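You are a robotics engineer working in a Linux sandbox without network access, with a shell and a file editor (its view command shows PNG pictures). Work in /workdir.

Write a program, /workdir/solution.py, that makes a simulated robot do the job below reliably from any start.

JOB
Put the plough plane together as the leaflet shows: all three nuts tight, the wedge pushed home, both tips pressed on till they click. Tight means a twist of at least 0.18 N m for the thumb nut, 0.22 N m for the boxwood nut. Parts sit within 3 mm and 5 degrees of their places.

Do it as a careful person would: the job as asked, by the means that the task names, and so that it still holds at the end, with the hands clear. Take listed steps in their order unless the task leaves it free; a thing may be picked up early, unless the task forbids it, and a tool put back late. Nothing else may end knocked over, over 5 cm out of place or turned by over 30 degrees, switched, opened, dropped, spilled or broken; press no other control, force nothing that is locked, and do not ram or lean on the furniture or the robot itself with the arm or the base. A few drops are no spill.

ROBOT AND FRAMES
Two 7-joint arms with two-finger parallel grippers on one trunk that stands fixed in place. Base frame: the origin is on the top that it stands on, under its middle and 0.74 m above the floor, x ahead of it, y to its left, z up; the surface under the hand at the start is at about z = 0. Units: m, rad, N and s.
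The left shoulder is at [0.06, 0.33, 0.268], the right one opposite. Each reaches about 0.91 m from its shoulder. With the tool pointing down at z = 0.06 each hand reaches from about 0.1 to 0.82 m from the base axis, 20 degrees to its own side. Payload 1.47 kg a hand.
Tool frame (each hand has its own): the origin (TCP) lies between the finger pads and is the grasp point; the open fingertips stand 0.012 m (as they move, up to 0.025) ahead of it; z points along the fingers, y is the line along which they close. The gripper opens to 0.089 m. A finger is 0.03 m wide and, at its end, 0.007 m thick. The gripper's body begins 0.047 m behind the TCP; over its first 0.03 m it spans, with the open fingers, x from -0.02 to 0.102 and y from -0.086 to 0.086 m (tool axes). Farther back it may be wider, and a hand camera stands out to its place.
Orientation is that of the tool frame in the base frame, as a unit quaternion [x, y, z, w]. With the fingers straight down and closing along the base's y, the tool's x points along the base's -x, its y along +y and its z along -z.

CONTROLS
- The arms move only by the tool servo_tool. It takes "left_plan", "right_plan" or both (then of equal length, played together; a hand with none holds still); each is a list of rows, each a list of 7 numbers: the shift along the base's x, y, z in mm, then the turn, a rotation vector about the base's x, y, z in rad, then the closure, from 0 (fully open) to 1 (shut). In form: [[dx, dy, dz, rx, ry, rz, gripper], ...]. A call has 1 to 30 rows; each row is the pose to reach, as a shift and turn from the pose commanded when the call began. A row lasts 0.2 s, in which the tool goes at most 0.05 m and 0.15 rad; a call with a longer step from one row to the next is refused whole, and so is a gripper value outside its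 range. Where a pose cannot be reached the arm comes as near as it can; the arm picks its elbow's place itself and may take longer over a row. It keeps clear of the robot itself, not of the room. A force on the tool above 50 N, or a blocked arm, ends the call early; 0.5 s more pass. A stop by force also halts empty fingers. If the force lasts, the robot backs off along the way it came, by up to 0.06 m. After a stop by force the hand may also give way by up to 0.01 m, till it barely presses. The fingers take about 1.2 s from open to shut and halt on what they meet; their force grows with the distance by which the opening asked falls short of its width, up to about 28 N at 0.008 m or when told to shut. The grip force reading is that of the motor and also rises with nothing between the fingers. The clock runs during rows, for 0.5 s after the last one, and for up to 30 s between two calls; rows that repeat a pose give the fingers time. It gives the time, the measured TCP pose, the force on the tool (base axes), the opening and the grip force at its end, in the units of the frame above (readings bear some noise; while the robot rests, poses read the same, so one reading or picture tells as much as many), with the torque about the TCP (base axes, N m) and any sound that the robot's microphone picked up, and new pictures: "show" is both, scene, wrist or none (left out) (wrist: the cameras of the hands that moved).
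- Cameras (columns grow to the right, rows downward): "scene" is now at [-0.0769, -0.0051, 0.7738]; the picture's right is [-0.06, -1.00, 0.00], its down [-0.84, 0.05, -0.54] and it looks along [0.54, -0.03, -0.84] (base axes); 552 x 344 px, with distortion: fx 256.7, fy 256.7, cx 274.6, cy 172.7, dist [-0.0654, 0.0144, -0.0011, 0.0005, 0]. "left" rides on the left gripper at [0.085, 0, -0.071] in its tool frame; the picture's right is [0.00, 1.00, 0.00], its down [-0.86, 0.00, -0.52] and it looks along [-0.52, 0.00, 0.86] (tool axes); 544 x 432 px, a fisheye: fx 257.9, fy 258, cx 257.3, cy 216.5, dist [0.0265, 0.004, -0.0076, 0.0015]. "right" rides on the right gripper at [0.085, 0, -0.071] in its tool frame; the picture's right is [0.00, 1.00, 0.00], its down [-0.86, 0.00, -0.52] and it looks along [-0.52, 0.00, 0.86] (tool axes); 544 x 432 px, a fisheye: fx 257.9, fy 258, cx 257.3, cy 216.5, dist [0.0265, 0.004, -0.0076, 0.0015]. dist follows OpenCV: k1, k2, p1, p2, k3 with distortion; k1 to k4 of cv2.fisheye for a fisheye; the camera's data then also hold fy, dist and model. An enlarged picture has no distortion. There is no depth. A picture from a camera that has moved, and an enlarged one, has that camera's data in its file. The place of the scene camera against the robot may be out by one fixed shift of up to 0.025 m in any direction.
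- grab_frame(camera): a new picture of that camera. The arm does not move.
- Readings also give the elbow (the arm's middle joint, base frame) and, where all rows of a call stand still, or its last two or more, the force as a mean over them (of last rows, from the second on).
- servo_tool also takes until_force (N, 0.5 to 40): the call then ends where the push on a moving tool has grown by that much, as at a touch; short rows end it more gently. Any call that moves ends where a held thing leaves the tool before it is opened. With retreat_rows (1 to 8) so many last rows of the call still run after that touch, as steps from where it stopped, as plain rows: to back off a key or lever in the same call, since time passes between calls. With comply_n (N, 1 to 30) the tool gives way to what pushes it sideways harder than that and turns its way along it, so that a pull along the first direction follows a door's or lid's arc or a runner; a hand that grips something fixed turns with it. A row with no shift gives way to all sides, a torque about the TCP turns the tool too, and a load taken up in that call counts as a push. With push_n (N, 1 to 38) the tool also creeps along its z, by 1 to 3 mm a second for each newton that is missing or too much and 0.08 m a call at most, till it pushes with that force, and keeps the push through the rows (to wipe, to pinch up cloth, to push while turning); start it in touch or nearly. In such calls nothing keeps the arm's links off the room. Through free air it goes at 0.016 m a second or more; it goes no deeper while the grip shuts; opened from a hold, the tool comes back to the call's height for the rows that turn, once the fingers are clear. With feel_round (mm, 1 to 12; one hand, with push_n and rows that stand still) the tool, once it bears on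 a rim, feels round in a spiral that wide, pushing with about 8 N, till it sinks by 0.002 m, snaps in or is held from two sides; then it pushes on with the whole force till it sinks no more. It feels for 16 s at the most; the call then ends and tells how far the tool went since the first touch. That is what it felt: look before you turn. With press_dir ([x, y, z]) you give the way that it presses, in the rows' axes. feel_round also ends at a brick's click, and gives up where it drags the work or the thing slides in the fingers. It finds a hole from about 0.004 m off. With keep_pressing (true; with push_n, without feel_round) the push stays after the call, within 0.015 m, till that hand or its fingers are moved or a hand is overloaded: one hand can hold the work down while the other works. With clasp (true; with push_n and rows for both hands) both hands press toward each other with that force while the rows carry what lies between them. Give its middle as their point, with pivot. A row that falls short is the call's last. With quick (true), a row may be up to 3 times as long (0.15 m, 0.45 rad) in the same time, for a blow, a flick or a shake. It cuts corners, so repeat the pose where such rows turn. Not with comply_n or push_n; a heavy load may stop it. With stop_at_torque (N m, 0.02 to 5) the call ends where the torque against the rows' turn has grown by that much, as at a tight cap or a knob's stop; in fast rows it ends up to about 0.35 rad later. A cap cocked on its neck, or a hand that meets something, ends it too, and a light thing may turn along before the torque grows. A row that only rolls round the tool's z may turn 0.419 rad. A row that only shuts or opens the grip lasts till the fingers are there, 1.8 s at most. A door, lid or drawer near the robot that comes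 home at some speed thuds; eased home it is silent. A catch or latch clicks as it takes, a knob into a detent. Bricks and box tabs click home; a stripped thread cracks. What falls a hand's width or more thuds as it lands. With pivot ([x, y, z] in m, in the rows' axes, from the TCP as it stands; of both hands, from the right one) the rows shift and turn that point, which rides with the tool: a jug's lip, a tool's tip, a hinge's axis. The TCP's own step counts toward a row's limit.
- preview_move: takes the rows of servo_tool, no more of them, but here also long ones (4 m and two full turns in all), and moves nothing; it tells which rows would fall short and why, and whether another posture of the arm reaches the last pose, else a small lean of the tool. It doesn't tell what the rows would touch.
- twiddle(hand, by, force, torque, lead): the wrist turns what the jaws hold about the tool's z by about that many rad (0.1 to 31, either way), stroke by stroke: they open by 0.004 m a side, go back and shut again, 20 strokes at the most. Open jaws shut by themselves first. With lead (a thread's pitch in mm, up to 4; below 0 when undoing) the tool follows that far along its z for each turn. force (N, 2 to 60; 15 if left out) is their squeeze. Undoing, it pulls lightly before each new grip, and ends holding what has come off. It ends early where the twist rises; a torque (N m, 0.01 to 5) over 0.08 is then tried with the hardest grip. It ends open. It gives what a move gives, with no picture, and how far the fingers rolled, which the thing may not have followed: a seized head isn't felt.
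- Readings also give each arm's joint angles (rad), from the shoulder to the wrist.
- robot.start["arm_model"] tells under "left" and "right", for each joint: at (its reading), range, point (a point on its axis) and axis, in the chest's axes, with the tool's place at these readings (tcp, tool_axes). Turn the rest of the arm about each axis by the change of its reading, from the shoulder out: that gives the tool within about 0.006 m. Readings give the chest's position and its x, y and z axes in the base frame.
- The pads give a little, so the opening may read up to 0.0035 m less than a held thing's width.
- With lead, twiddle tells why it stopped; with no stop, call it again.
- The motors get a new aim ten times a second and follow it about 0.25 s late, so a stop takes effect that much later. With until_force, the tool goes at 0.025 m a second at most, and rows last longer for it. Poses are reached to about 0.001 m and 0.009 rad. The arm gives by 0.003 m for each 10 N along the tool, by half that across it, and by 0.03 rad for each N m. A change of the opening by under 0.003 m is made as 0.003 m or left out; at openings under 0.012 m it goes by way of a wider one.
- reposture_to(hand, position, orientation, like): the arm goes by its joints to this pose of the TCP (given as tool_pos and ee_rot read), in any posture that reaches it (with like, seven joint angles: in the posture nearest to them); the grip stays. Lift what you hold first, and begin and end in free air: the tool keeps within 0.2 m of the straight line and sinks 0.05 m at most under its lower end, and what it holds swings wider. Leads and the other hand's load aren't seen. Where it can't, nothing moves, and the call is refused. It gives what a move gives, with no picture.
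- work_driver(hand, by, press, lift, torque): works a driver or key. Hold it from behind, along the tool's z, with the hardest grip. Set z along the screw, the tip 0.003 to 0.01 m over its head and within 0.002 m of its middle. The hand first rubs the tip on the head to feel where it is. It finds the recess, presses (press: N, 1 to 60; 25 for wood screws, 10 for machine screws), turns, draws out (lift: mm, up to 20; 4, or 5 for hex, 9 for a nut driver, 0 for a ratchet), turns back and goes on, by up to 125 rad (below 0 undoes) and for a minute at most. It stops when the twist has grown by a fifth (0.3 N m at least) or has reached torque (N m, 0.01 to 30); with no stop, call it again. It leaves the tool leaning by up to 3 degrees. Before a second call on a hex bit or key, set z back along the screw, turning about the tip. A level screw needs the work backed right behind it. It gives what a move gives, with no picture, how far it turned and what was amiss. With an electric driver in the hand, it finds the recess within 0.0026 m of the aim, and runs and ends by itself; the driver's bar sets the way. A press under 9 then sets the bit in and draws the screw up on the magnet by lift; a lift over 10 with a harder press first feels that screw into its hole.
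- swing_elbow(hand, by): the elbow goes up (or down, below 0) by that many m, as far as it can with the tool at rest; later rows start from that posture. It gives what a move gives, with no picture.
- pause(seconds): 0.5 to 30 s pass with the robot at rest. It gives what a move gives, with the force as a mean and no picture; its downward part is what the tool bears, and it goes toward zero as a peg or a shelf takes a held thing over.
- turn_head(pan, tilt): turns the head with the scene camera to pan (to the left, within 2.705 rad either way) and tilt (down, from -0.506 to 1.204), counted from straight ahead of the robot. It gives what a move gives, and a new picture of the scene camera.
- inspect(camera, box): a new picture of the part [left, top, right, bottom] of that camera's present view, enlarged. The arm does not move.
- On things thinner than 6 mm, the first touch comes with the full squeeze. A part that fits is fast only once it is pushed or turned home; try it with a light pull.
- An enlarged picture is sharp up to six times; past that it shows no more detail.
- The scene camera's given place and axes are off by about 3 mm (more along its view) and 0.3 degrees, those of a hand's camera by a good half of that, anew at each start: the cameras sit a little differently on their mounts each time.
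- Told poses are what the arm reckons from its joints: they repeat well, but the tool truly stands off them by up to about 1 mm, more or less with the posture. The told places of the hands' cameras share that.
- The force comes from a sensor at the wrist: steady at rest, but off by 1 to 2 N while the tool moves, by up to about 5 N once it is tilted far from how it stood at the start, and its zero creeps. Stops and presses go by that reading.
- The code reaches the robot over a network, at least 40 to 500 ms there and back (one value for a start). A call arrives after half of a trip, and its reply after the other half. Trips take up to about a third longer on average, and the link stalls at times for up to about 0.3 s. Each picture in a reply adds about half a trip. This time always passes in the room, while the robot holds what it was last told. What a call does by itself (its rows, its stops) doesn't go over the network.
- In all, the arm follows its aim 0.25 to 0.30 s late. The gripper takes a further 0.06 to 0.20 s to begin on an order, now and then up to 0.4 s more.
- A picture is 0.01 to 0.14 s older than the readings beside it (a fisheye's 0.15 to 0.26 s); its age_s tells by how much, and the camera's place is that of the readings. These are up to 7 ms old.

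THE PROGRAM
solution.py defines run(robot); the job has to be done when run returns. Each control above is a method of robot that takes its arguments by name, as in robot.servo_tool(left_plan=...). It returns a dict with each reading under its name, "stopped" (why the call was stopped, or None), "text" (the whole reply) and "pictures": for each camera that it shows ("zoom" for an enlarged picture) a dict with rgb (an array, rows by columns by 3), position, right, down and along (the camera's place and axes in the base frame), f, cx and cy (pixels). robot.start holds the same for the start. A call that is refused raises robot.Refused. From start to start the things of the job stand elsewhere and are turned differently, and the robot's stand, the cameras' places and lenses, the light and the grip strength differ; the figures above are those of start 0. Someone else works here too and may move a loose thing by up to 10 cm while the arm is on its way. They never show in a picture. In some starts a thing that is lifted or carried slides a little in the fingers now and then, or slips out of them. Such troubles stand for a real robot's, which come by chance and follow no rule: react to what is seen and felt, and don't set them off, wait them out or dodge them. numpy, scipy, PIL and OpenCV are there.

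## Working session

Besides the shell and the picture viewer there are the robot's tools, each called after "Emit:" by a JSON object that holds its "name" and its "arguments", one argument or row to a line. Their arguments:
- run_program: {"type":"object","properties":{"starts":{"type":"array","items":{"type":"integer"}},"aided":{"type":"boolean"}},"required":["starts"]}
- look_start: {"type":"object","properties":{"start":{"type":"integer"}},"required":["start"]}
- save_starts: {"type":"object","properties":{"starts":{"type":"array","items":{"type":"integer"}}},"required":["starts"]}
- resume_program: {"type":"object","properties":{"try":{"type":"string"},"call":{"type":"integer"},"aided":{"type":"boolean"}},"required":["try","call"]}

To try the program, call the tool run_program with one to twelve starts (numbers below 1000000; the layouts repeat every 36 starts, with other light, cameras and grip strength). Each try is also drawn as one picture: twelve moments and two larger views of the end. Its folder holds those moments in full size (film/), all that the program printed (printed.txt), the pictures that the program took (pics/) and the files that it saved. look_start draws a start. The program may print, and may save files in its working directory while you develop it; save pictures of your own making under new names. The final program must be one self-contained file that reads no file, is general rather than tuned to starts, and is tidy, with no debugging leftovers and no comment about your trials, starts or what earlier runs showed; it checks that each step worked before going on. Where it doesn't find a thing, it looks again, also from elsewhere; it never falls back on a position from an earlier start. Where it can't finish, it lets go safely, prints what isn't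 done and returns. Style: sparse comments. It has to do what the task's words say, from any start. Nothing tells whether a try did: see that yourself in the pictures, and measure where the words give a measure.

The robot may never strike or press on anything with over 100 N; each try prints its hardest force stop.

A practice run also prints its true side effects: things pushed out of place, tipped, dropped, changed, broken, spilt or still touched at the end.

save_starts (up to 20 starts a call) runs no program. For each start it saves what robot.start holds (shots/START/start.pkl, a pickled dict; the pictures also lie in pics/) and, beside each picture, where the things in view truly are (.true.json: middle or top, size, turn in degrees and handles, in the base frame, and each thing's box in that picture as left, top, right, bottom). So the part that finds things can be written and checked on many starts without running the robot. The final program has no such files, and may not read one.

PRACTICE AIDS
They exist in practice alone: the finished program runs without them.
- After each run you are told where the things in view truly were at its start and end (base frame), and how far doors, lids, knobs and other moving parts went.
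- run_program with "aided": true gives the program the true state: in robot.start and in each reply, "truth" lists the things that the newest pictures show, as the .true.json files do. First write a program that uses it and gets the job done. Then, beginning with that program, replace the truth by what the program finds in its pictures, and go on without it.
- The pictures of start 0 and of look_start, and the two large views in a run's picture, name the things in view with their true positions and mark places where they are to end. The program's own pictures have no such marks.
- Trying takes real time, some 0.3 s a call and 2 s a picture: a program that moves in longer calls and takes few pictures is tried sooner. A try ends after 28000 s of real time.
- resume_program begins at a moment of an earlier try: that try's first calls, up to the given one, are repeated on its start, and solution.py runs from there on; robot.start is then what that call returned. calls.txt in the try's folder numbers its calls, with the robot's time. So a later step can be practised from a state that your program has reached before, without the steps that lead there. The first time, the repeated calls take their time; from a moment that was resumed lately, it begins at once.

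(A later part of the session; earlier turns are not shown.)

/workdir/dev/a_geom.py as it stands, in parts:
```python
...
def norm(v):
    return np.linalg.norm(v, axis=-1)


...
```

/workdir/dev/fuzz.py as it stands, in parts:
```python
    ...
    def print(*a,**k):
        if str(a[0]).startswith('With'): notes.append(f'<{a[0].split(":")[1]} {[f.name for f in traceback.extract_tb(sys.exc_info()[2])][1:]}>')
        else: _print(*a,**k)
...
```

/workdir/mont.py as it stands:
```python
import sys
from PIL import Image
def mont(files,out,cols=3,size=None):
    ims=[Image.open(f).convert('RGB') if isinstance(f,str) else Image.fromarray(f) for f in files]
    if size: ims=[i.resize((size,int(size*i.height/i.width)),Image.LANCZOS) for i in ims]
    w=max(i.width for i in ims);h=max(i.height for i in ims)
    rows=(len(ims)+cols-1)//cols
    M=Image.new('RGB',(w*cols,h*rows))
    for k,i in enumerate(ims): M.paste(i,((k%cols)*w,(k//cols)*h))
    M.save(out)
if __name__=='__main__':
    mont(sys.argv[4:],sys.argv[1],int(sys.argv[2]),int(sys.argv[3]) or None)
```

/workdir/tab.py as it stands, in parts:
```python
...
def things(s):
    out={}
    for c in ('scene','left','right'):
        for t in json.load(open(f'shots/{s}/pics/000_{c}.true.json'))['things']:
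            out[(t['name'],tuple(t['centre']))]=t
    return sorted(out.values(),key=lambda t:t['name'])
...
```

```bash
cd /workdir; grep -v "^   lie\|^  #" runs/051_start245/log.txt | sed 's/brass washer \[303.29.*thumb nut \[352.25 123.45  -0.00\] 0.92;//' | cut -c1-420 | head -80; cd runs/051_start245; python3 ../../mont.py /tmp/m.jpg 3 430 o020_look.jpg o027_look.jpg o030_look.jpg o033_look.jpg o066_look.jpg o187_look.jpg
```

```text
fence [ 0.49 -0.03 -0.01] [(array([ 0.50, -0.03, -0.00]), np.float64(0.68)), (array([ 0.50, -0.04, -0.00]), np.float64(0.61))]
leaflet [ 0.50 -0.28 -0.00] 0.79
rack [ 0.30  0.04 -0.00] 0.77
noticed  spacer collar [ 350.56 -150.05    0.00] 0.88; boxwood nut [ 184.39 -227.75   -0.00] 0.83; boxwood nut [269.33 -41.50   0.00] 0.80; arm tip [429.98 149.19  -0.00] 0.69; arm tip [ 402.75 -127.49   -0.00] 0.65; depth stop [441.48  22.19   0.00] 0.79; spacer collar [423.33  33.72  -0.00] 0.59; missing []
checkpoint 0 after call 15
== pick spacer collar [ 0.42  0.03 -0.00] []
calib left [ 0.25 -1.34 -2.61] 0.97
look spacer collar [ 2.60 -1.93  0.00] -0.0 0.45 tilt 0.0 
FAILED the spacer collar is not where it was ['pick:1870', 'take:1687', 'close_look:1632', 'lose:1620']
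noticed  spacer collar [ 350.56 -150.05    0.00] 0.88; boxwood nut [ 184.39 -227.75   -0.00] 0.83; boxwood nut [269.33 -41.50   0.00] 0.80; arm tip [429.98 149.19  -0.00] 0.69; arm tip [ 402.75 -127.49   -0.00] 0.65; depth stop [441.48  22.19   0.00] 0.79; spacer collar [426.36  32.00   0.00] 0.53; missing []
== pick spacer collar [0.43 0.03 0.00] []
look spacer collar [-8.19 -2.45 18.66] -7.02 0.58 tilt 90.01 
look spacer collar [  9.96 -10.93   4.28] 3.58 0.63 tilt 88.14 
look spacer collar [2.74 7.23 2.33] 84.9 0.64 tilt 141.34 
look spacer collar [18.48 10.93  9.61] -9.98 0.51 tilt 134.17 
FAILED the spacer collar cannot be made out ['pick:1870', 'take:1693']
== pick spacer collar [0.45 0.04 0.03] []
look spacer collar [-23.40  -4.24 -34.87] -71.48 0.48 tilt 0.0 
look spacer collar [ 4.26 -4.55 31.02] 16.46 0.56 tilt 89.29 
look spacer collar [ -2.30 -15.43  -3.95] -28.25 0.56 tilt 92.48 
look spacer collar [ 2.13  4.40 -8.42] 4.71 0.61 tilt 90.01 
FAILED the spacer collar cannot be made out ['pick:1870', 'take:1693']
== pick spacer collar [0.43 0.02 0.02] []
look spacer collar [ -3.80  14.81 -18.66] 7.08 0.34 tilt 0.0 
FAILED the spacer collar is not where it was ['pick:1870', 'take:1687', 'close_look:1632', 'lose:1620']
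noticed  spacer collar [ 350.56 -150.05    0.00] 0.88; boxwood nut [ 184.39 -227.75   -0.00] 0.83; boxwood nut [269.33 -41.50   0.00] 0.80; arm tip [429.98 149.19  -0.00] 0.69; arm tip [ 402.75 -127.49   -0.00] 0.65; depth stop [436.59  18.89  -0.00] 0.79; missing ['spacer collar']
noticed  spacer collar [ 350.56 -150.05    0.00] 0.88; boxwood nut [ 184.39 -227.75   -0.00] 0.83; boxwood nut [269.33 -41.50   0.00] 0.80; arm tip [429.98 149.19  -0.00] 0.69; arm tip [ 402.75 -127.49   -0.00] 0.65; depth stop [436.59  18.89  -0.00] 0.79; spacer collar [423.28  33.84  -0.00] 0.50; missing []
== pick spacer collar [ 0.42  0.03 -0.00] [(np.float64(1.71), 'left', (0, 0.011)), (np.float64(1.78), 'left', (0.15, 0))]
look spacer collar [  9.93 -16.77  12.51] 78.51 0.7 tilt 133.64 
FAILED no hand can get at the spacer collar ['pick:1866', 'take:1675']
== pick spacer collar [0.43 0.02 0.01] []
calib right [ 0.59 -0.02 -1.75] 0.98
look spacer collar [-0.37 -1.40 -0.10] 1.74 0.67 tilt 134.85 
look spacer collar [6.48 5.13 6.24] 92.87 0.65 tilt 90.01 
look spacer collar [-13.24  11.63 -18.66] -173.12 0.41 tilt 0.0 
FAILED the spacer collar is not where it was ['pick:1870', 'take:1687', 'close_look:1632', 'lose:1620']
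noticed  spacer collar [ 350.56 -150.05    0.00] 0.88; boxwood nut [ 184.39 -227.75   -0.00] 0.83; boxwood nut [269.33 -41.50   0.00] 0.80; arm tip [429.98 149.19  -0.00] 0.69; arm tip [ 402.75 -127.49   -0.00] 0.65; depth stop [434.95  18.28  -0.00] 0.79; spacer collar [426.36  31.80   0.00] 0.50; missing []
== pick spacer collar [0.43 0.03 0.00] [(np.float64(1.19), 'left', (0, 0)), (np.float64(1.28), 'left', (-0.25, 0))]
look spacer collar [  8.64 -10.89  16.30] 78.44 0.7 tilt 132.99 
FAILED no hand can get at the spacer collar ['pick:1866', 'take:1675']
== pick spacer collar [0.43 0.02 0.02] []
look spacer collar [ -8.82  10.87 -12.68] -77.14 0.58 tilt 1.01 
look spacer collar [-1.04  0.88 -3.62] -1.31 0.53 tilt 0.0 
== pick spacer collar [ 0.50  0.09 -0.00] [(np.float64(0.0), 'left', (0, 0)), (np.float64(0.01), 'left', (0, 0))]
look spacer collar [-1.64 -0.70  0.00] -57.3 0.47 tilt 0.0 
look spacer collar [0.60 0.62 0.00] -0.0 0.41 tilt 0.0 
FAILED the spacer collar is not where it was ['pick:1866', 'take:1687', 'close_look:1632', 'lose:1620']
noticed  spacer collar [ 350.56 -150.05    0.00] 0.88; boxwood nut [ 184.39 -227.75   -0.00] 0.83; boxwood nut [269.33 -41.50   0.00] 0.80; arm tip [429.98 149.19  -0.00] 0.69; arm tip [ 402.75 -127.49   -0.00] 0.65; depth stop [436.26  25.13   0.00] 0.79; missing ['spacer collar']
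noticed  spacer collar [ 350.56 -150.05    0.00] 0.88; boxwood nut [ 184.39 -227.75   -0.00] 0.83; boxwood nut [269.33 -41.50   0.00] 0.80; arm tip [429.98 149.19  -0.00] 0.69; arm tip [ 402.75 -127.49   -0.00] 0.65; depth stop [436.26  25.13   0.00] 0.79; spacer collar [494.76  87.93   0.00] 0.51; missing []
== pick spacer collar [0.49 0.09 0.00] [(np.float64(0.0), 'left', (0, 0)), (np.float64(0.01), 'left', (0, 0))]
look spacer collar [ 2.08 -1.56  0.00] -0.0 0.42 tilt 0.0 
FAILED the spacer collar is not where it was ['pick:1866', 'take:1687', 'close_look:1632', 'lose:1620']
noticed  spacer collar [ 350.56 -150.05    0.00] 0.88; boxwood nut [ 184.39 -227.75   -0.00] 0.83; boxwood nut [269.33 -41.50   0.00] 0.80; arm tip [429.98 149.19  -0.00] 0.69; arm tip [ 402.75 -127.49   -0.00] 0.65; depth stop [436.26  25.13   0.00] 0.79; missing ['spacer collar']
noticed  spacer collar [ 350.56 -150.05    0.00] 0.88; boxwood nut [ 184.39 -227.75   -0.00] 0.83; boxwood nut [269.33 -41.50   0.00] 0.80; arm tip [429.98 149.19  -0.00] 0.69; arm tip [ 402.75 -127.49   -0.00] 0.65; depth stop [436.26  25.13   0.00] 0.79; missing ['spacer collar']
noticed  spacer collar [ 350.56 -150.05    0.00] 0.88; boxwood nut [ 184.39 -227.75   -0.00] 0.83; boxwood nut [269.33 -41.50   0.00] 0.80; arm tip [429.98 149.19  -0.00] 0.69; arm tip [ 402.75 -127.49   -0.00] 0.65; depth stop [436.26  25.13   0.00] 0.79; missing ['spacer collar']
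noticed  spacer collar [ 350.56 -150.05    0.00] 0.88; boxwood nut [ 184.39 -227.75   -0.00] 0.83; boxwood nut [269.33 -41.50   0.00] 0.80; arm tip [429.98 149.19  -0.00] 0.69; arm tip [ 402.75 -127.49   -0.00] 0.65; depth stop [436.26  25.13   0.00] 0.79; missing ['spacer collar']
noticed  spacer collar [ 350.56 -150.05    0.00] 0.88; boxwood nut [ 184.39 -227.75   -0.00] 0.83; boxwood nut [269.33 -41.50   0.00] 0.80; arm tip [429.98 149.19  -0.00] 0.69; arm tip [ 402.75 -127.49   -0.00] 0.65; depth stop [436.26  25.13   0.00] 0.79; missing ['spacer collar']
noticed  spacer collar [ 350.56 -150.05    0.00] 0.88; boxwood nut [ 184.39 -227.75   -0.00] 0.83; boxwood nut [269.33 -41.50   0.00] 0.80; arm tip [429.98 149.19  -0.00] 0.69; arm tip [ 402.75 -127.49   -0.00] 0.65; depth stop [436.26  25.13   0.00] 0.79; missing ['spacer collar']
noticed  spacer collar [ 350.56 -150.05    0.00] 0.88; boxwood nut [ 184.39 -227.75   -0.00] 0.83; boxwood nut [269.33 -41.50   0.00] 0.80; arm tip [429.98 149.19  -0.00] 0.69; arm tip [ 402.75 -127.49   -0.00] 0.65; depth stop [436.26  25.13   0.00] 0.79; missing ['spacer collar']
noticed  spacer collar [ 350.56 -150.05    0.00] 0.88; boxwood nut [ 184.39 -227.75   -0.00] 0.83; boxwood nut [269.33 -41.50   0.00] 0.80; arm tip [429.98 149.19  -0.00] 0.69; arm tip [ 402.75 -127.49   -0.00] 0.65; depth stop [436.26  25.13   0.00] 0.79; spacer collar [760.97 -86.89  46.90] 0.51; missing []
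== pick spacer collar [ 0.35 -0.15  0.00] [(np.float64(0.0), 'left', (0, 0)), (np.float64(0.01), 'left', (0, 0))]
look spacer collar [ 2.31 -1.62  0.00] -0.0 0.69 tilt 0.0 
fence [ 1.34 -2.03 -0.00] -0.22 0.73
held [ 0.49 -0.11  1.00] -0.0 0.74 free [ 0.19 -0.02  0.16] [-0.15  0.36  0.00] 0.74
target [0.91 0.33 0.00] -0.0 0.8
  z-free [ 0.60 -0.31  1.32] 0.81
feel 0 in by 11.0
lift 0.5 short by [ 1.23 -0.08  0.24]
target [-0.81  0.55  0.00] -0.0 0.72
  z-free [ 1.40 -0.77  2.43] 0.8
gap spacer collar [-0.26 -0.46  0.19] 0.52  
checkpoint 1 after call 185
== pick spacer collar [ 0.76 -0.09  0.05] []
look spacer collar [ 5.09  3.42 -0.00] 0.05 0.59 tilt 89.91 
FAILED the spacer collar was not caught by the fingers ['pick:1870', 'take:1700', 'lose:1620']
noticed  boxwood nut [ 184.39 -227.75   -0.00] 0.83; boxwood nut [269.33 -41.50   0.00] 0.80; arm tip [429.98 149.19  -0.00] 0.69; arm tip [ 405.35 -129.35   -0.00] 0.65; depth stop [436.26  25.13   0.00] 0.79; missing ['spacer collar']
noticed  boxwood nut [ 184.39 -227.75   -0.00] 0.83; boxwood nut [269.33 -41.50   0.00] 0.80; arm tip [429.98 149.19  -0.00] 0.69; arm tip [ 405.35 -129.35   -0.00] 0.65; depth stop [436.26  25.13   0.00] 0.79; missing ['spacer collar']
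noticed  boxwood nut [ 184.39 -227.75   -0.00] 0.83; boxwood nut [269.33 -41.50   0.00] 0.80; arm tip [429.98 149.19  -0.00] 0.69; arm tip [ 405.35 -129.35   -0.00] 0.65; depth stop [436.26  25.13   0.00] 0.79; missing ['spacer collar']
noticed  boxwood nut [ 184.39 -227.75   -0.00] 0.83; boxwood nut [269.33 -41.50   0.00] 0.80; arm tip [429.98 149.19  -0.00] 0.69; arm tip [ 405.35 -129.35   -0.00] 0.65; depth stop [436.26  25.13   0.00] 0.79; missing ['spacer collar']
noticed  boxwood nut [ 184.39 -227.75   -0.00] 0.83; boxwood nut [269.33 -41.50   0.00] 0.80; arm tip [429.98 149.19  -0.00] 0.69; arm tip [ 405.35 -129.35   -0.00] 0.65; depth stop [436.26  25.13   0.00] 0.79; missing ['spacer collar']
```

View /tmp/m.jpg

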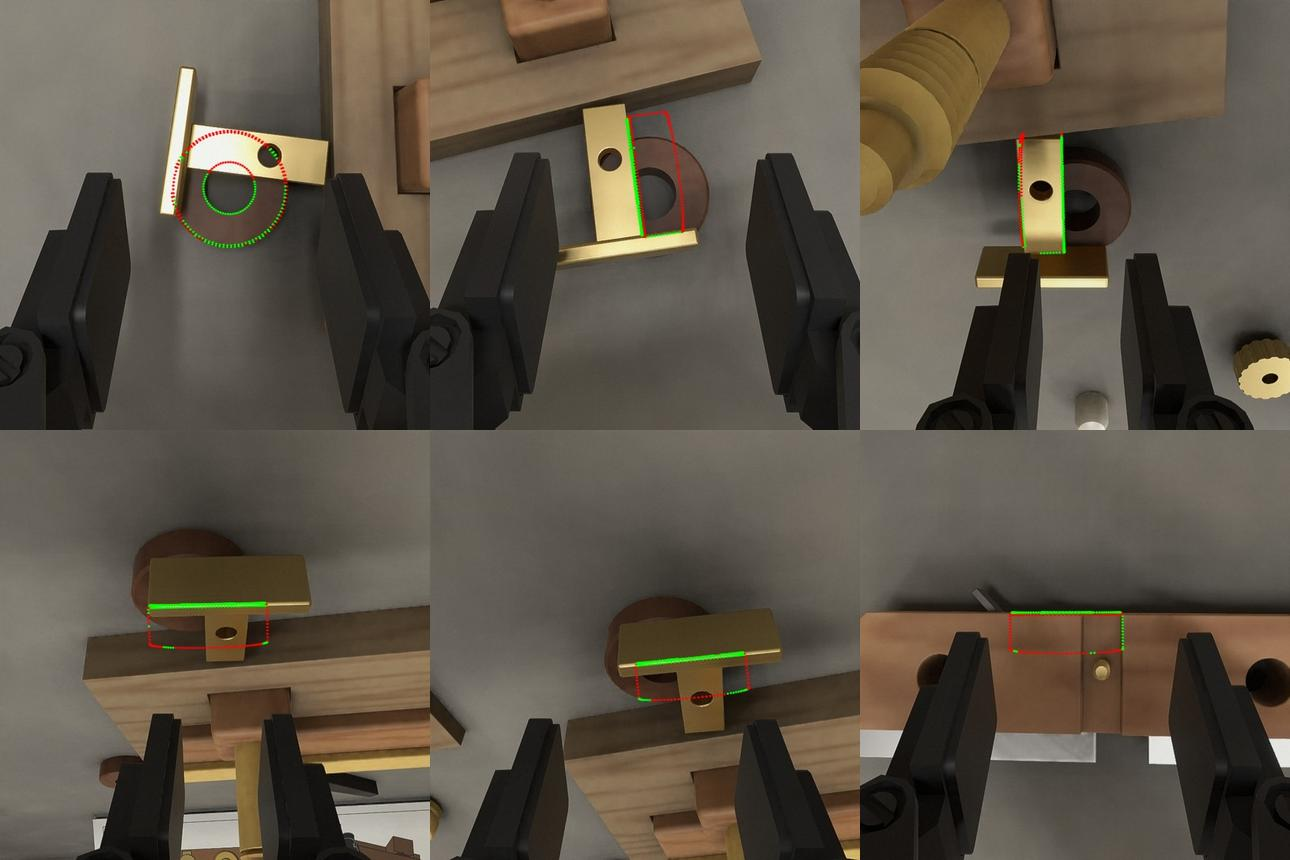

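```bash
cd /workdir; cat tab.py; python3 - <<'EOF'
import numpy as np,io,contextlib
with contextlib.redirect_stdout(io.StringIO()):
    exec(open('tab.py').read())
for s in range(36):
    T=things(s)
    if s==0: print(T if not isinstance(T,list) else T[0])
    break
EOF
```

```text
import json,glob,sys,pickle
def things(s):
    out={}
    for c in ('scene','left','right'):
        for t in json.load(open(f'shots/{s}/pics/000_{c}.true.json'))['things']:
            out[(t['name'],tuple(t['centre']))]=t
    return sorted(out.values(),key=lambda t:t['name'])
if __name__=='__main__':
  for s in range(40):
    try: T=things(s)
    except Exception as e: continue
    print('---',s,len(T))
    print('; '.join(f"{t['name']} {t['centre']} y{t['yaw']:.0f}"+(f" t{t['tilt']}" if t['tilt'] else '')+(f" {t['size']}" if t['name'] in ('depth stop','wedge','plough stock','arm tip') else '') for t in T))
{'name': 'arm tip', 'centre': [0.605, 0.191, 0.009], 'size': [0.015, 0.015, 0.017], 'yaw': 164.0, 'tilt': 0, 'foot_top_z': [0.0, 0.017], 'box': [446, 239, 455, 249]}
```

```bash
cd /workdir; python3 - <<'EOF'
import numpy as np
from tab import things
for s in range(36):
    T=things(s)
    f=[t for t in T if t['name']=='plough fence'][0]
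    a=np.radians(f['yaw']); R=np.array([[np.cos(a),np.sin(a)],[-np.sin(a),np.cos(a)]])
    def loc(t): 
        p=R@(np.array(t['centre'][:2])-f['centre'][:2]); return f"({p[0]*1000:5.0f},{p[1]*1000+20:5.0f})"
    g=lambda n:[t for t in T if t['name']==n]
    st=g('depth stop')
    near=sorted((np.linalg.norm(np.array(t['centre'][:2])-st[0]['centre'][:2]),t['name']) for t in T if t is not st[0])[0] if st else None
    print(s,'stop',[(loc(t),t['centre'][2],t['tilt']) for t in st],'stock',[loc(t) for t in g('plough stock')],'wedge',[loc(t) for t in g('wedge')],'col',[loc(t) for t in g('spacer collar')],near and (round(near[0],3),near[1]))
EOF
```

```text
0 stop [('(  209,  131)', 0.009, 0)] stock ['( -237, -190)'] wedge ['( -357,   63)'] col ['(   21,  -73)', '(  -20, -186)'] (np.float64(0.039), 'boxwood nut')
1 stop [('(  179, -110)', 0.015, 16)] stock ['( -199,   66)'] wedge ['( -116, -130)'] col ['(   54,  -94)', '( -209, -234)'] (np.float64(0.042), 'brass washer')
2 stop [('(  271,   92)', 0.015, 29)] stock ['( -381,  -28)'] wedge ['( -281,  156)'] col ['(  -98,  130)', '(   99,   99)'] (np.float64(0.034), 'thumb nut')
3 stop [('(  321,   30)', 0.009, 0)] stock ['( -130, -212)'] wedge ['( -348,  -82)'] col ['( -178,  -58)', '( -329,  149)'] (np.float64(0.123), 'brass washer')
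4 stop [('(  107, -106)', 0.009, 0)] stock ['(  -70, -207)'] wedge ['(  -71,  125)'] col ['( -211,  -11)', '( -250, -153)'] (np.float64(0.095), 'brass washer')
5 stop [('(  176,   54)', 0.009, 0)] stock ['( -272, -224)'] wedge ['( -242,   32)'] col ['( -225,  165)', '(  -77, -200)'] (np.float64(0.113), 'thumb nut')
6 stop [('(  158,  115)', 0.009, 0)] stock ['( -354, -161)'] wedge ['( -152,  -64)'] col ['(   96,  -61)', '( -218,   55)'] (np.float64(0.089), 'boxwood nut')
7 stop [('(  250,   59)', 0.009, 0)] stock ['( -288, -111)'] wedge ['(  -41, -135)'] col ['( -163,    7)', '( -125,  122)'] (np.float64(0.066), 'boxwood nut')
8 stop [('(  198,  246)', 0.014, 23)] stock ['( -294,  121)'] wedge ['(    7,  -80)'] col ['( -234,  -29)', '( -263,  -96)'] (np.float64(0.048), 'boxwood nut')
9 stop [('(  107, -157)', 0.014, 23)] stock ['(  -59, -192)'] wedge ['( -298,  113)'] col ['( -165,  -66)', '( -194, -185)'] (np.float64(0.032), 'arm tip')
10 stop [('(  160,  -77)', 0.017, 19)] stock ['( -232, -156)'] wedge ['(  -97,  101)'] col ['(  121,  -56)', '(  -30, -118)'] (np.float64(0.036), 'brass washer')
11 stop [('(  295, -141)', 0.009, 0)] stock ['( -232,  -49)'] wedge ['( -376,  120)'] col ['(  -39,  161)', '( -134,   97)'] (np.float64(0.026), 'arm tip')
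12 stop [('(  263, -147)', 0.009, 0)] stock ['( -127, -221)'] wedge ['(    3,  115)'] col ['( -168,  133)', '( -188,  -44)'] (np.float64(0.077), 'brass washer')
13 stop [('(   46, -104)', 0.009, 0)] stock ['( -179, -251)'] wedge ['( -237,   -1)'] col ['( -113,  178)', '(  -21,  -78)'] (np.float64(0.072), 'spacer collar')
14 stop [('(  105,  114)', 0.009, 0)] stock ['( -272,  -44)'] wedge ['(   -7,  112)'] col ['( -141, -241)', '( -109,  -77)'] (np.float64(0.112), 'wedge')
15 stop [('(  272,   59)', 0.009, 0)] stock ['( -189, -147)'] wedge ['(   49,  170)'] col ['( -165,  147)', '( -286,  110)'] (np.float64(0.03), 'arm tip')
16 stop [('(  101, -163)', 0.009, 0)] stock ['( -354,  -64)'] wedge ['( -174,  156)'] col ['( -147,   38)', '( -100,  134)'] (np.float64(0.073), 'arm tip')
17 stop [('(  297,  -49)', 0.026, 0)] stock ['( -272,  149)'] wedge ['(   -9,  132)'] col ['( -402,  -28)', '( -180,  -18)'] (np.float64(0.052), 'brass washer')
18 stop [('(   14, -144)', 0.009, 0)] stock ['( -341, -120)'] wedge ['( -277,   26)'] col ['( -199,  136)', '(  -77, -229)'] (np.float64(0.125), 'spacer collar')
19 stop [('(  351, -154)', 0.009, 0)] stock ['( -224,  -52)'] wedge ['( -201,  153)'] col ['(  -96,  150)', '(   52, -136)'] (np.float64(0.131), 'brass washer')
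20 stop [('(  258, -165)', 0.009, 0)] stock ['(  -82, -144)'] wedge ['(   11,  135)'] col ['( -217,  -64)', '( -308,   11)'] (np.float64(0.094), 'brass washer')
21 stop [('(   72,  -62)', 0.009, 0)] stock ['( -343,   79)'] wedge ['(   98,  168)'] col ['( -156,  -56)', '( -164, -279)'] (np.float64(0.094), 'arm tip')
22 stop [('(  124,  109)', 0.009, 0)] stock ['( -215, -149)'] wedge ['( -106, -150)'] col ['( -333,   12)', '(  -16, -133)'] (np.float64(0.092), 'boxwood nut')
23 stop [('(  184,   70)', 0.009, 0)] stock ['( -306,  -46)'] wedge ['(   67,  -92)'] col ['(   47,  165)', '(  -87, -140)'] (np.float64(0.07), 'arm tip')
24 stop [('(   43, -128)', 0.009, 0)] stock ['( -222,  -92)'] wedge ['( -231,   51)'] col ['(  -90,  125)', '(  -28,  181)'] (np.float64(0.055), 'arm tip')
25 stop [('(  133,  -59)', 0.009, 0)] stock ['( -361,  -41)'] wedge ['( -152,  118)'] col ['(  -32, -118)', '( -212,   60)'] (np.float64(0.063), 'brass washer')
26 stop [('(  108, -159)', 0.009, 0)] stock ['(  -88, -148)'] wedge ['( -254,   15)'] col ['( -210, -254)', '( -146,   76)'] (np.float64(0.124), 'brass washer')
27 stop [('(  228,  143)', 0.009, 0)] stock ['( -250, -174)'] wedge ['(  -59,  127)'] col ['( -114,  -75)', '( -276,   16)'] (np.float64(0.095), 'thumb nut')
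28 stop [('(  171,  164)', 0.009, 0)] stock ['( -189, -130)'] wedge ['(   21, -139)'] col ['( -225,   94)', '( -305,  179)'] (np.float64(0.127), 'arm tip')
29 stop [('(   64,  -63)', 0.021, 0)] stock ['( -249,   42)'] wedge ['(   10,  162)'] col ['(  148,  115)', '(   75,  -69)'] (np.float64(0.013), 'spacer collar')
30 stop [('(   97,  148)', 0.009, 0)] stock ['( -205, -153)'] wedge ['( -374,  -75)'] col ['( -233,   62)', '(   -1,  -85)'] (np.float64(0.049), 'thumb nut')
31 stop [('(  258,  194)', 0.009, 0)] stock ['( -195, -224)'] wedge ['( -124,  -68)'] col ['( -338,  -69)', '(  -97,  140)'] (np.float64(0.131), 'arm tip')
32 stop [('(  160,   13)', 0.009, 0)] stock ['( -296,  -51)'] wedge ['(  -65,  145)'] col ['( -134,  -63)', '( -175,   87)'] (np.float64(0.091), 'brass washer')
33 stop [('(  285,   43)', 0.009, 0)] stock ['( -252, -129)'] wedge ['( -184,  164)'] col ['(  -93,  -88)', '( -347,  136)'] (np.float64(0.119), 'brass washer')
34 stop [('(   37,  120)', 0.009, 0)] stock ['( -295,   30)'] wedge ['( -105, -159)'] col ['( -350, -120)', '( -244, -162)'] (np.float64(0.072), 'arm tip')
35 stop [('(   54,  173)', 0.019, 28)] stock ['( -144, -177)'] wedge ['( -310,  102)'] col ['(   70,  -78)', '(  -29,  191)'] (np.float64(0.024), 'thumb nut')
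```

```bash
cd /workdir; grep -v "^   lie\|^  #" runs/051_start252/log.txt | sed 's/^noticed.*\(;[^;]*;[^;]*\)$/noticed \1/' | cut -c1-200 | sed -n '/pick brass washer/,/checkpoint 7/p' | head -70; echo; grep -v "^   lie\|^  #" runs/051_start249/log.txt | sed 's/^noticed.*\(;[^;]*;[^;]*\)$/noticed \1/' | cut -c1-200 | sed -n '/pick arm tip/,$p' | head -40
```

```text
== pick brass washer [ 0.70 -0.03  0.02] [(np.float64(0.0), 'right', (0, 0)), (np.float64(0.0), 'right', (0, 0))]
look brass washer [-3.83  0.07  0.00] -0.0 0.68 tilt 0.0 
held [0.19 0.53 1.83] 0.0 0.94 free [0.14 0.02 0.14] [0.47 0.19 0.00] 0.94
target [-1.45 -1.14  0.00] 0.0 0.73
  z-free [1.05 1.02 2.22] 0.82
feel 0 in by 11.0
lift 6.0 short by [ 2.25  1.49 13.41]
lift 6.0 short by [ 2.35  1.49 13.31]
lift 6.0 short by [ 2.35  1.49 13.31]
lift 6.0 short by [ 2.35  1.49 13.31]
target [-0.62 -0.41  0.00] 0.0 0.68
  z-free [1.20 1.14 2.17] 0.69
gap brass washer [-0.12  0.12 14.61] 0.36  
pressed to [ 2.01  0.83 24.92]
pressed to [2.01 0.83 1.62]
checkpoint 6 after call 187
== pick brass washer [ 0.75 -0.03  0.02] [(np.float64(0.46), 'right', (0.15, 0)), (np.float64(0.47), 'right', (0.15, 0))]
look brass washer [-1.56 -0.41 -0.00] 0.0 0.66 tilt 0.0 
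held [1.52 0.32 2.00] -0.0 0.85 free [-0.07  0.00 -0.10] [-0.21 -0.16 -0.03] 0.86
target [ 2.18  1.07 -0.00] -0.0 0.37
  z-free [-0.93 -0.48 -2.17] 0.41
feel 0 in by 0.33
feel 1 in by 11.0
lift 7.5 short by [ 1.61  0.74 14.76]
lift 7.5 short by [ 1.61  0.74 14.76]
lift 7.5 short by [ 1.71  0.84 14.66]
lift 7.5 short by [ 1.71  0.84 14.66]
target [-1.15  0.35  0.00] -0.0 0.34
  z-free [0.98 0.50 2.22] 0.33
gap brass washer [-1.49  2.71 -3.58] 0.79  
FAILED the brass washer is not on its seat ['tamp:2052', 'lose:1620']
noticed ; brass washer [560.65  36.97 102.16] 0.85; missing []
== pick brass washer [0.56 0.04 0.10] [(np.float64(0.61), 'right', (0.15, 0)), (np.float64(0.61), 'right', (0.15, 0))]
look brass washer [-1.59 -0.69 -0.84] 1.05 0.77 tilt 36.76 
look brass washer [ 1.68 -1.16 -1.62] 4.91 0.82 tilt 33.79 
== pick brass washer [ 0.47 -0.05  0.00] [(np.float64(0.15), 'right', (0, 0)), (np.float64(0.34), 'right', (0, 0))]
look brass washer [-0.78  0.70 -0.00] 53.58 0.9 tilt 0.0 
look brass washer [-0.10  0.50 -0.00] 0.0 0.92 tilt 0.0 
FAILED the brass washer was not caught by the fingers ['pick:1866', 'take:1700', 'lose:1620']
noticed ; brass washer [479.90 -65.27   0.00] 0.96; missing []
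== pick brass washer [ 0.48 -0.07  0.00] [(np.float64(0.0), 'right', (0, 0)), (np.float64(0.01), 'right', (0, 0))]
look brass washer [-0.62 -0.23  0.00] -0.0 0.85 tilt 0.0 
FAILED the brass washer was not caught by the fingers ['pick:1866', 'take:1700', 'lose:1620']
noticed ; brass washer [479.83 -65.42  -0.00] 0.88; missing []
== pick brass washer [ 0.48 -0.07 -0.00] [(np.float64(0.0), 'right', (0, 0)), (np.float64(0.01), 'right', (0, 0))]
look brass washer [-0.80  0.16  0.00] -0.0 0.85 tilt 0.0 
held [0.26 0.12 0.26] 0.0 0.87 free [-0.05  0.01 -0.05] [ 0.32 -0.08  0.00] 0.87
target [-1.43 -0.24  0.00] 0.0 0.63
  z-free [2.50 1.35 4.43] 0.82
feel 0 in by 11.0
lift 3.0 short by [1.83 0.51 1.81]
target [-0.39 -0.13  0.00] 0.0 0.58
  z-free [2.49 1.33 3.97] 0.78
gap brass washer [-0.28  0.51 -0.34] 0.76  
checkpoint 7 after call 260

== pick arm tip [ 0.57 -0.03  0.00] [(np.float64(1.56), 'right', (0, -0.011)), (np.float64(1.84), 'left', (0, -0.011))]
look arm tip [ 2.25  5.00 -0.00] -0.0 0.86 tilt 0.0 
FAILED no hand can get at the arm tip ['pick:1866', 'take:1675']
== pick arm tip [ 0.57 -0.02 -0.00] []
look arm tip [-0.17 -0.60 -0.00] 0.0 0.9 tilt 0.0 
== pick arm tip [ 0.47 -0.05 -0.00] [(np.float64(0.01), 'right', (0, 0)), (np.float64(0.04), 'right', (0, 0))]
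look arm tip [-0.17  0.06 -0.00] -0.0 0.96 tilt 0.0 
held [-0.38  0.23 -0.00] 0.0 0.9 free [-0.86 -0.03 -0.97] [-0.13  0.24  0.00] 0.91
target [-1.05  0.06  0.00] 0.0 0.86
  z-free [0.26 0.27 0.60] 0.86
feel 0 in by 7.0
tip at [ 0.15 -0.88 -0.19]
gap arm tip [ 0.56 -0.57  0.15] 0.95  
checkpoint 11 after call 276
== pick arm tip [ 0.51 -0.12  0.00] [(np.float64(0.0), 'right', (0, 0)), (np.float64(0.01), 'right', (0, 0))]
look arm tip [ 2.32  5.50 -0.00] -0.0 0.96 tilt 0.0 
held [-0.66  0.17 -0.00] -0.0 0.91 free [-0.67  0.04 -0.82] [ 0.23  0.47 -0.00] 0.91
target [-1.14  0.04  0.00] 0.0 0.86
  z-free [0.19 0.11 0.35] 0.86
feel 0 in by 7.0
tip at [ 0.66 -0.60 -0.39]
gap arm tip [-0.04  0.07  0.43] 0.9  
```

```bash
cd /workdir; grep -v "^   lie" runs/051_start252/log.txt | sed 's/^noticed.*\(;[^;]*;[^;]*\)$/noticed \1/' | cut -c1-260 | sed -n '/pick brass washer/,/is not on its seat/p' | head -70; ls runs/051_start252/o*.jpg | tr '\n' ' '
```

```text
== pick brass washer [ 0.70 -0.03  0.02] [(np.float64(0.0), 'right', (0, 0)), (np.float64(0.0), 'right', (0, 0))]
  #162 t354.1 r720 servo right_plan=15 p[0.698,-0.035,0.0837] F[0.4,-0.2,0.2] T[0.02,0.04,-0.01] w0.032 g0.1
  #163 t355.4 r721 servo right_plan=1 p[0.6979,-0.0354,0.0826] F[-0.1,0.0,0.0] T[0.01,-0.04,-0.01] w0.044 g0.0
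look brass washer [-3.83  0.07  0.00] -0.0 0.68 tilt 0.0 
  #165 t358.4 r727 servo right_plan=6 until_force=6 p[0.6947,-0.0339,0.0381] F[-0.1,-0.2,-0.2] T[0.01,-0.03,-0.01] w0.044 g0.1
  #166 t360.0 r729 servo right_plan=1 p[0.6948,-0.0339,0.0385] F[-0.1,-0.1,0.0] T[-0.01,-0.04,-0.01] w0.0356 g27.7
  #167 t363.3 r735 servo right_plan=11 p[0.4417,0.0365,0.1594] F[-0.2,0.1,-0.6] T[-0.02,-0.05,-0.01] w0.0356 g28.0
held [0.19 0.53 1.83] 0.0 0.94 free [0.14 0.02 0.14] [0.47 0.19 0.00] 0.94
target [-1.45 -1.14  0.00] 0.0 0.73
  z-free [1.05 1.02 2.22] 0.82
  #169 t365.0 r740 servo right_plan=2 p[0.441,0.0363,0.1397] F[-0.3,0.1,-0.5] T[-0.01,-0.06,0.0] w0.0356 g27.6
  #170 t366.9 r743 servo right_plan=6 until_force=5 p[0.4409,0.0359,0.1247] F[-1.6,-1.1,2.2] T[-0.02,0.02,-0.01] w0.0356 g28.2
feel 0 in by 11.0
  #171 t368.5 r747 servo right_plan=4 until_force=18 p[0.4423,0.0373,0.1147] F[-3.9,-2.3,13.9] T[-0.04,0.02,-0.02] w0.0352 g28.2
lift 6.0 short by [ 2.25  1.49 13.41]
  #172 t369.5 r750 servo right_plan=1 until_force=18 p[0.4424,0.0373,0.1146] F[-3.7,-2.2,13.8] T[-0.03,0.03,-0.02] w0.0352 g28.0
lift 6.0 short by [ 2.35  1.49 13.31]
  #173 t370.4 r752 servo right_plan=1 until_force=18 p[0.4424,0.0373,0.1146] F[-3.6,-2.1,13.8] T[-0.05,0.03,-0.02] w0.0352 g27.5
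lift 6.0 short by [ 2.35  1.49 13.31]
  #174 t371.3 r756 servo right_plan=1 until_force=18 p[0.4424,0.0373,0.1146] F[-3.6,-2.1,13.7] T[-0.04,0.03,-0.02] w0.0352 g27.7
lift 6.0 short by [ 2.35  1.49 13.31]
  #175 t373.1 r759 servo right_plan=1 p[0.4424,0.0373,0.1147] F[-0.2,-0.1,-0.1] T[0.01,-0.05,0.0] w0.0432 g0.0
  #176 t374.2 r761 servo right_plan=2 p[0.4408,0.0356,0.1465] F[-0.2,0.1,-0.4] T[-0.02,-0.03,0.0] w0.0432 g0.1
target [-0.62 -0.41  0.00] 0.0 0.68
  z-free [1.20 1.14 2.17] 0.69
gap brass washer [-0.12  0.12 14.61] 0.36  
  #178 t376.3 r766 servo right_plan=1 p[0.4411,0.0359,0.1558] F[-0.4,-0.2,-0.2] T[0.02,-0.06,0.0] w0.0432 g0.0
  #179 t377.6 r767 servo right_plan=1 p[0.441,0.0359,0.1559] F[-0.2,-0.1,-0.2] T[0.01,-0.04,0.0] w0.0212 g0.1
  #180 t378.5 r768 servo right_plan=1 p[0.4394,0.0345,0.1557] F[-0.1,-0.2,-0.3] T[0.02,-0.02,0.0] w0.0212 g0.0
  #181 t381.0 r771 servo right_plan=16 until_force=15 p[0.4399,0.0355,0.1339] F[-0.3,0.1,-0.1] T[-0.03,-0.05,0.0] w0.02 g0.1 stopped in row 9 (right hand): the force on the tool changed by as much as was asked; the commanded pose now lies on the row's line, as
pressed to [ 2.01  0.83 24.92]
  #182 t382.0 r772 servo right_plan=1 p[0.4386,0.0345,0.1661] F[-0.2,-0.1,-0.4] T[0.01,-0.04,-0.02] w0.02 g0.0
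  #183 t382.9 r773 servo right_plan=1 p[0.4389,0.0347,0.1661] F[-0.2,-0.1,-0.3] T[0.0,-0.04,-0.01] w0.02 g0.0
  #184 t383.8 r775 servo right_plan=1 p[0.4389,0.0347,0.1661] F[-0.2,0.0,-0.3] T[0.0,-0.04,-0.02] w0.02 g0.0
  #185 t384.9 r776 servo right_plan=2 p[0.4392,0.0347,0.153] F[0.0,-0.1,-0.1] T[0.01,-0.01,0.0] w0.02 g0.0
  #186 t388.8 r782 servo right_plan=17 until_force=25 p[0.4399,0.0355,0.1106] F[-1.4,-0.9,2.2] T[-0.02,-0.07,-0.03] w0.02 g0.1 stopped in row 16 (right hand): the force on the tool changed by as much as was asked; the commanded pose now lies on the row's line,
pressed to [2.01 0.83 1.62]
  #187 t389.9 r784 servo right_plan=2 p[0.4394,0.0348,0.162] F[0.1,0.1,0.2] T[-0.02,0.0,-0.02] w0.02 g0.1
checkpoint 6 after call 187
== pick brass washer [ 0.75 -0.03  0.02] [(np.float64(0.46), 'right', (0.15, 0)), (np.float64(0.47), 'right', (0.15, 0))]
  #188 t394.6 r789 servo right_plan=11 p[0.7464,-0.0366,0.0825] F[-0.1,-0.3,0.1] T[0.05,-0.01,0.0] w0.02 g0.0
  #189 t395.9 r790 servo right_plan=1 p[0.7466,-0.0366,0.0827] F[-0.2,0.0,0.0] T[-0.01,-0.04,-0.01] w0.0432 g0.0
look brass washer [-1.56 -0.41 -0.00] 0.0 0.66 tilt 0.0 
  #191 t398.9 r795 servo right_plan=6 until_force=6 p[0.7488,-0.0361,0.039] F[-0.3,-0.2,0.4] T[0.02,-0.05,-0.01] w0.0432 g0.0
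  #192 t400.5 r797 servo right_plan=1 p[0.7488,-0.0361,0.0391] F[-0.4,-0.1,0.4] T[-0.01,-0.04,-0.01] w0.0356 g27.9
  #193 t403.4 r801 servo right_plan=8 p[0.5609,0.0351,0.1591] F[-0.1,0.0,-0.2] T[-0.01,-0.02,-0.01] w0.0356 g27.6
held [1.52 0.32 2.00] -0.0 0.85 free [-0.07  0.00 -0.10] [-0.21 -0.16 -0.03] 0.86
target [ 2.18  1.07 -0.00] -0.0 0.37
  z-free [-0.93 -0.48 -2.17] 0.41
  #195 t405.2 r806 servo right_plan=2 p[0.563,0.0359,0.1402] F[-0.5,0.1,0.3] T[-0.02,-0.07,-0.02] w0.0356 g28.1
  #196 t406.9 r809 servo right_plan=6 until_force=5 p[0.5626,0.0363,0.1342] F[-0.3,0.2,-0.2] T[-0.03,-0.05,-0.02] w0.0356 g27.7 stopped in row 5 (right hand): the force on the tool changed by as much as was asked; the commanded pose now lies on the row's line,
feel 0 in by 0.33
  #197 t407.8 r810 servo right_plan=1 p[0.5626,0.0362,0.1389] F[-0.3,0.2,-0.2] T[-0.03,-0.05,-0.02] w0.0356 g28.4
  #198 t408.8 r812 servo right_plan=1 p[0.5615,0.0355,0.1398] F[-0.3,0.3,-0.1] T[-0.05,-0.05,-0.01] w0.0356 g28.3
  #199 t410.8 r815 servo right_plan=6 until_force=5 p[0.5622,0.0361,0.1258] F[-0.7,-0.9,2.4] T[-0.04,-0.01,-0.02] w0.0356 g27.5
feel 1 in by 11.0
  #200 t412.3 r820 servo right_plan=4 until_force=18 p[0.5621,0.0363,0.1162] F[-5.8,-3.6,13.0] T[-0.09,0.02,-0.01] w0.0352 g28.1
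lift 7.5 short by [ 1.61  0.74 14.76]
  #201 t413.3 r823 servo right_plan=1 until_force=18 p[0.5621,0.0363,0.1162] F[-5.6,-3.5,12.8] T[-0.09,0.01,-0.01] w0.0352 g27.6
lift 7.5 short by [ 1.61  0.74 14.76]
  #202 t414.2 r826 servo right_plan=1 until_force=18 p[0.5622,0.0364,0.1161] F[-5.5,-3.4,12.7] T[-0.09,0.03,-0.01] w0.0352 g27.9
lift 7.5 short by [ 1.71  0.84 14.66]
  #203 t415.1 r828 servo right_plan=1 until_force=18 p[0.5622,0.0364,0.1161] F[-5.4,-3.4,12.7] T[-0.07,0.02,-0.01] w0.0352 g28.1
lift 7.5 short by [ 1.71  0.84 14.66]
  #204 t416.7 r832 servo right_plan=1 p[0.5621,0.0363,0.1161] F[-0.4,0.1,0.3] T[-0.03,-0.05,-0.01] w0.0432 g0.1
  #205 t417.6 r833 servo right_plan=1 p[0.5618,0.0352,0.1467] F[-0.1,0.3,0.2] T[-0.06,-0.02,-0.03] w0.0432 g0.0
target [-1.15  0.35  0.00] -0.0 0.34
  z-free [0.98 0.50 2.22] 0.33
gap brass washer [-1.49  2.71 -3.58] 0.79  
FAILED the brass washer is not on its seat ['tamp:2052', 'lose:1620']
runs/051_start252/o020_look.jpg runs/051_start252/o025_bring.jpg runs/051_start252/o031_gap.jpg runs/051_start252/o039_look.jpg runs/051_start252/o050_look.jpg runs/051_start252/o054_bring.jpg runs/051_start252/o063_gap.jpg runs/051_start252/o076_look.jpg runs/051_start252/o080_bring.jpg runs/051_start252/o086_gap.jpg runs/051_start252/o102_look.jpg runs/051_start252/o107_bring.jpg runs/051_start252/o113_gap.jpg runs/051_start252/o117_look.jpg runs/051_start252/o125_look.jpg runs/051_start252/o129_bring.jpg runs/051_start252/o161_gap.jpg runs/051_start252/o164_look.jpg runs/051_start252/o168_bring.jpg runs/051_start252/o177_gap.jpg runs/051_start252/o190_look.jpg runs/051_start252/o194_bring.jpg runs/051_start252/o206_gap.jpg runs/051_start252/o213_look.jpg runs/051_start252/o217_look.jpg runs/051_start252/o226_look.jpg runs/051_start252/o228_look.jpg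 runs/051_start252/o239_look.jpg runs/051_start252/o250_look.jpg runs/051_start252/o254_bring.jpg runs/051_start252/o260_gap.jpg runs/051_start252/o264_look.jpg runs/051_start252/o268_bring.jpg runs/051_start252/o297_gap.jpg runs/051_start252/o300_gap.jpg runs/051_start252/o305_look.jpg runs/051_start252/o310_bring.jpg runs/051_start252/o342_gap.jpg runs/051_start252/o345_look.jpg runs/051_start252/o349_bring.jpg runs/051_start252/o361_gap.jpg runs/051_start252/o366_look.jpg runs/051_start252/o370_bring.jpg runs/051_start252/o377_gap.jpg runs/051_start252/o379_look.jpg runs/051_start252/o383_bring.jpg runs/051_start252/o390_gap.jpg 
```

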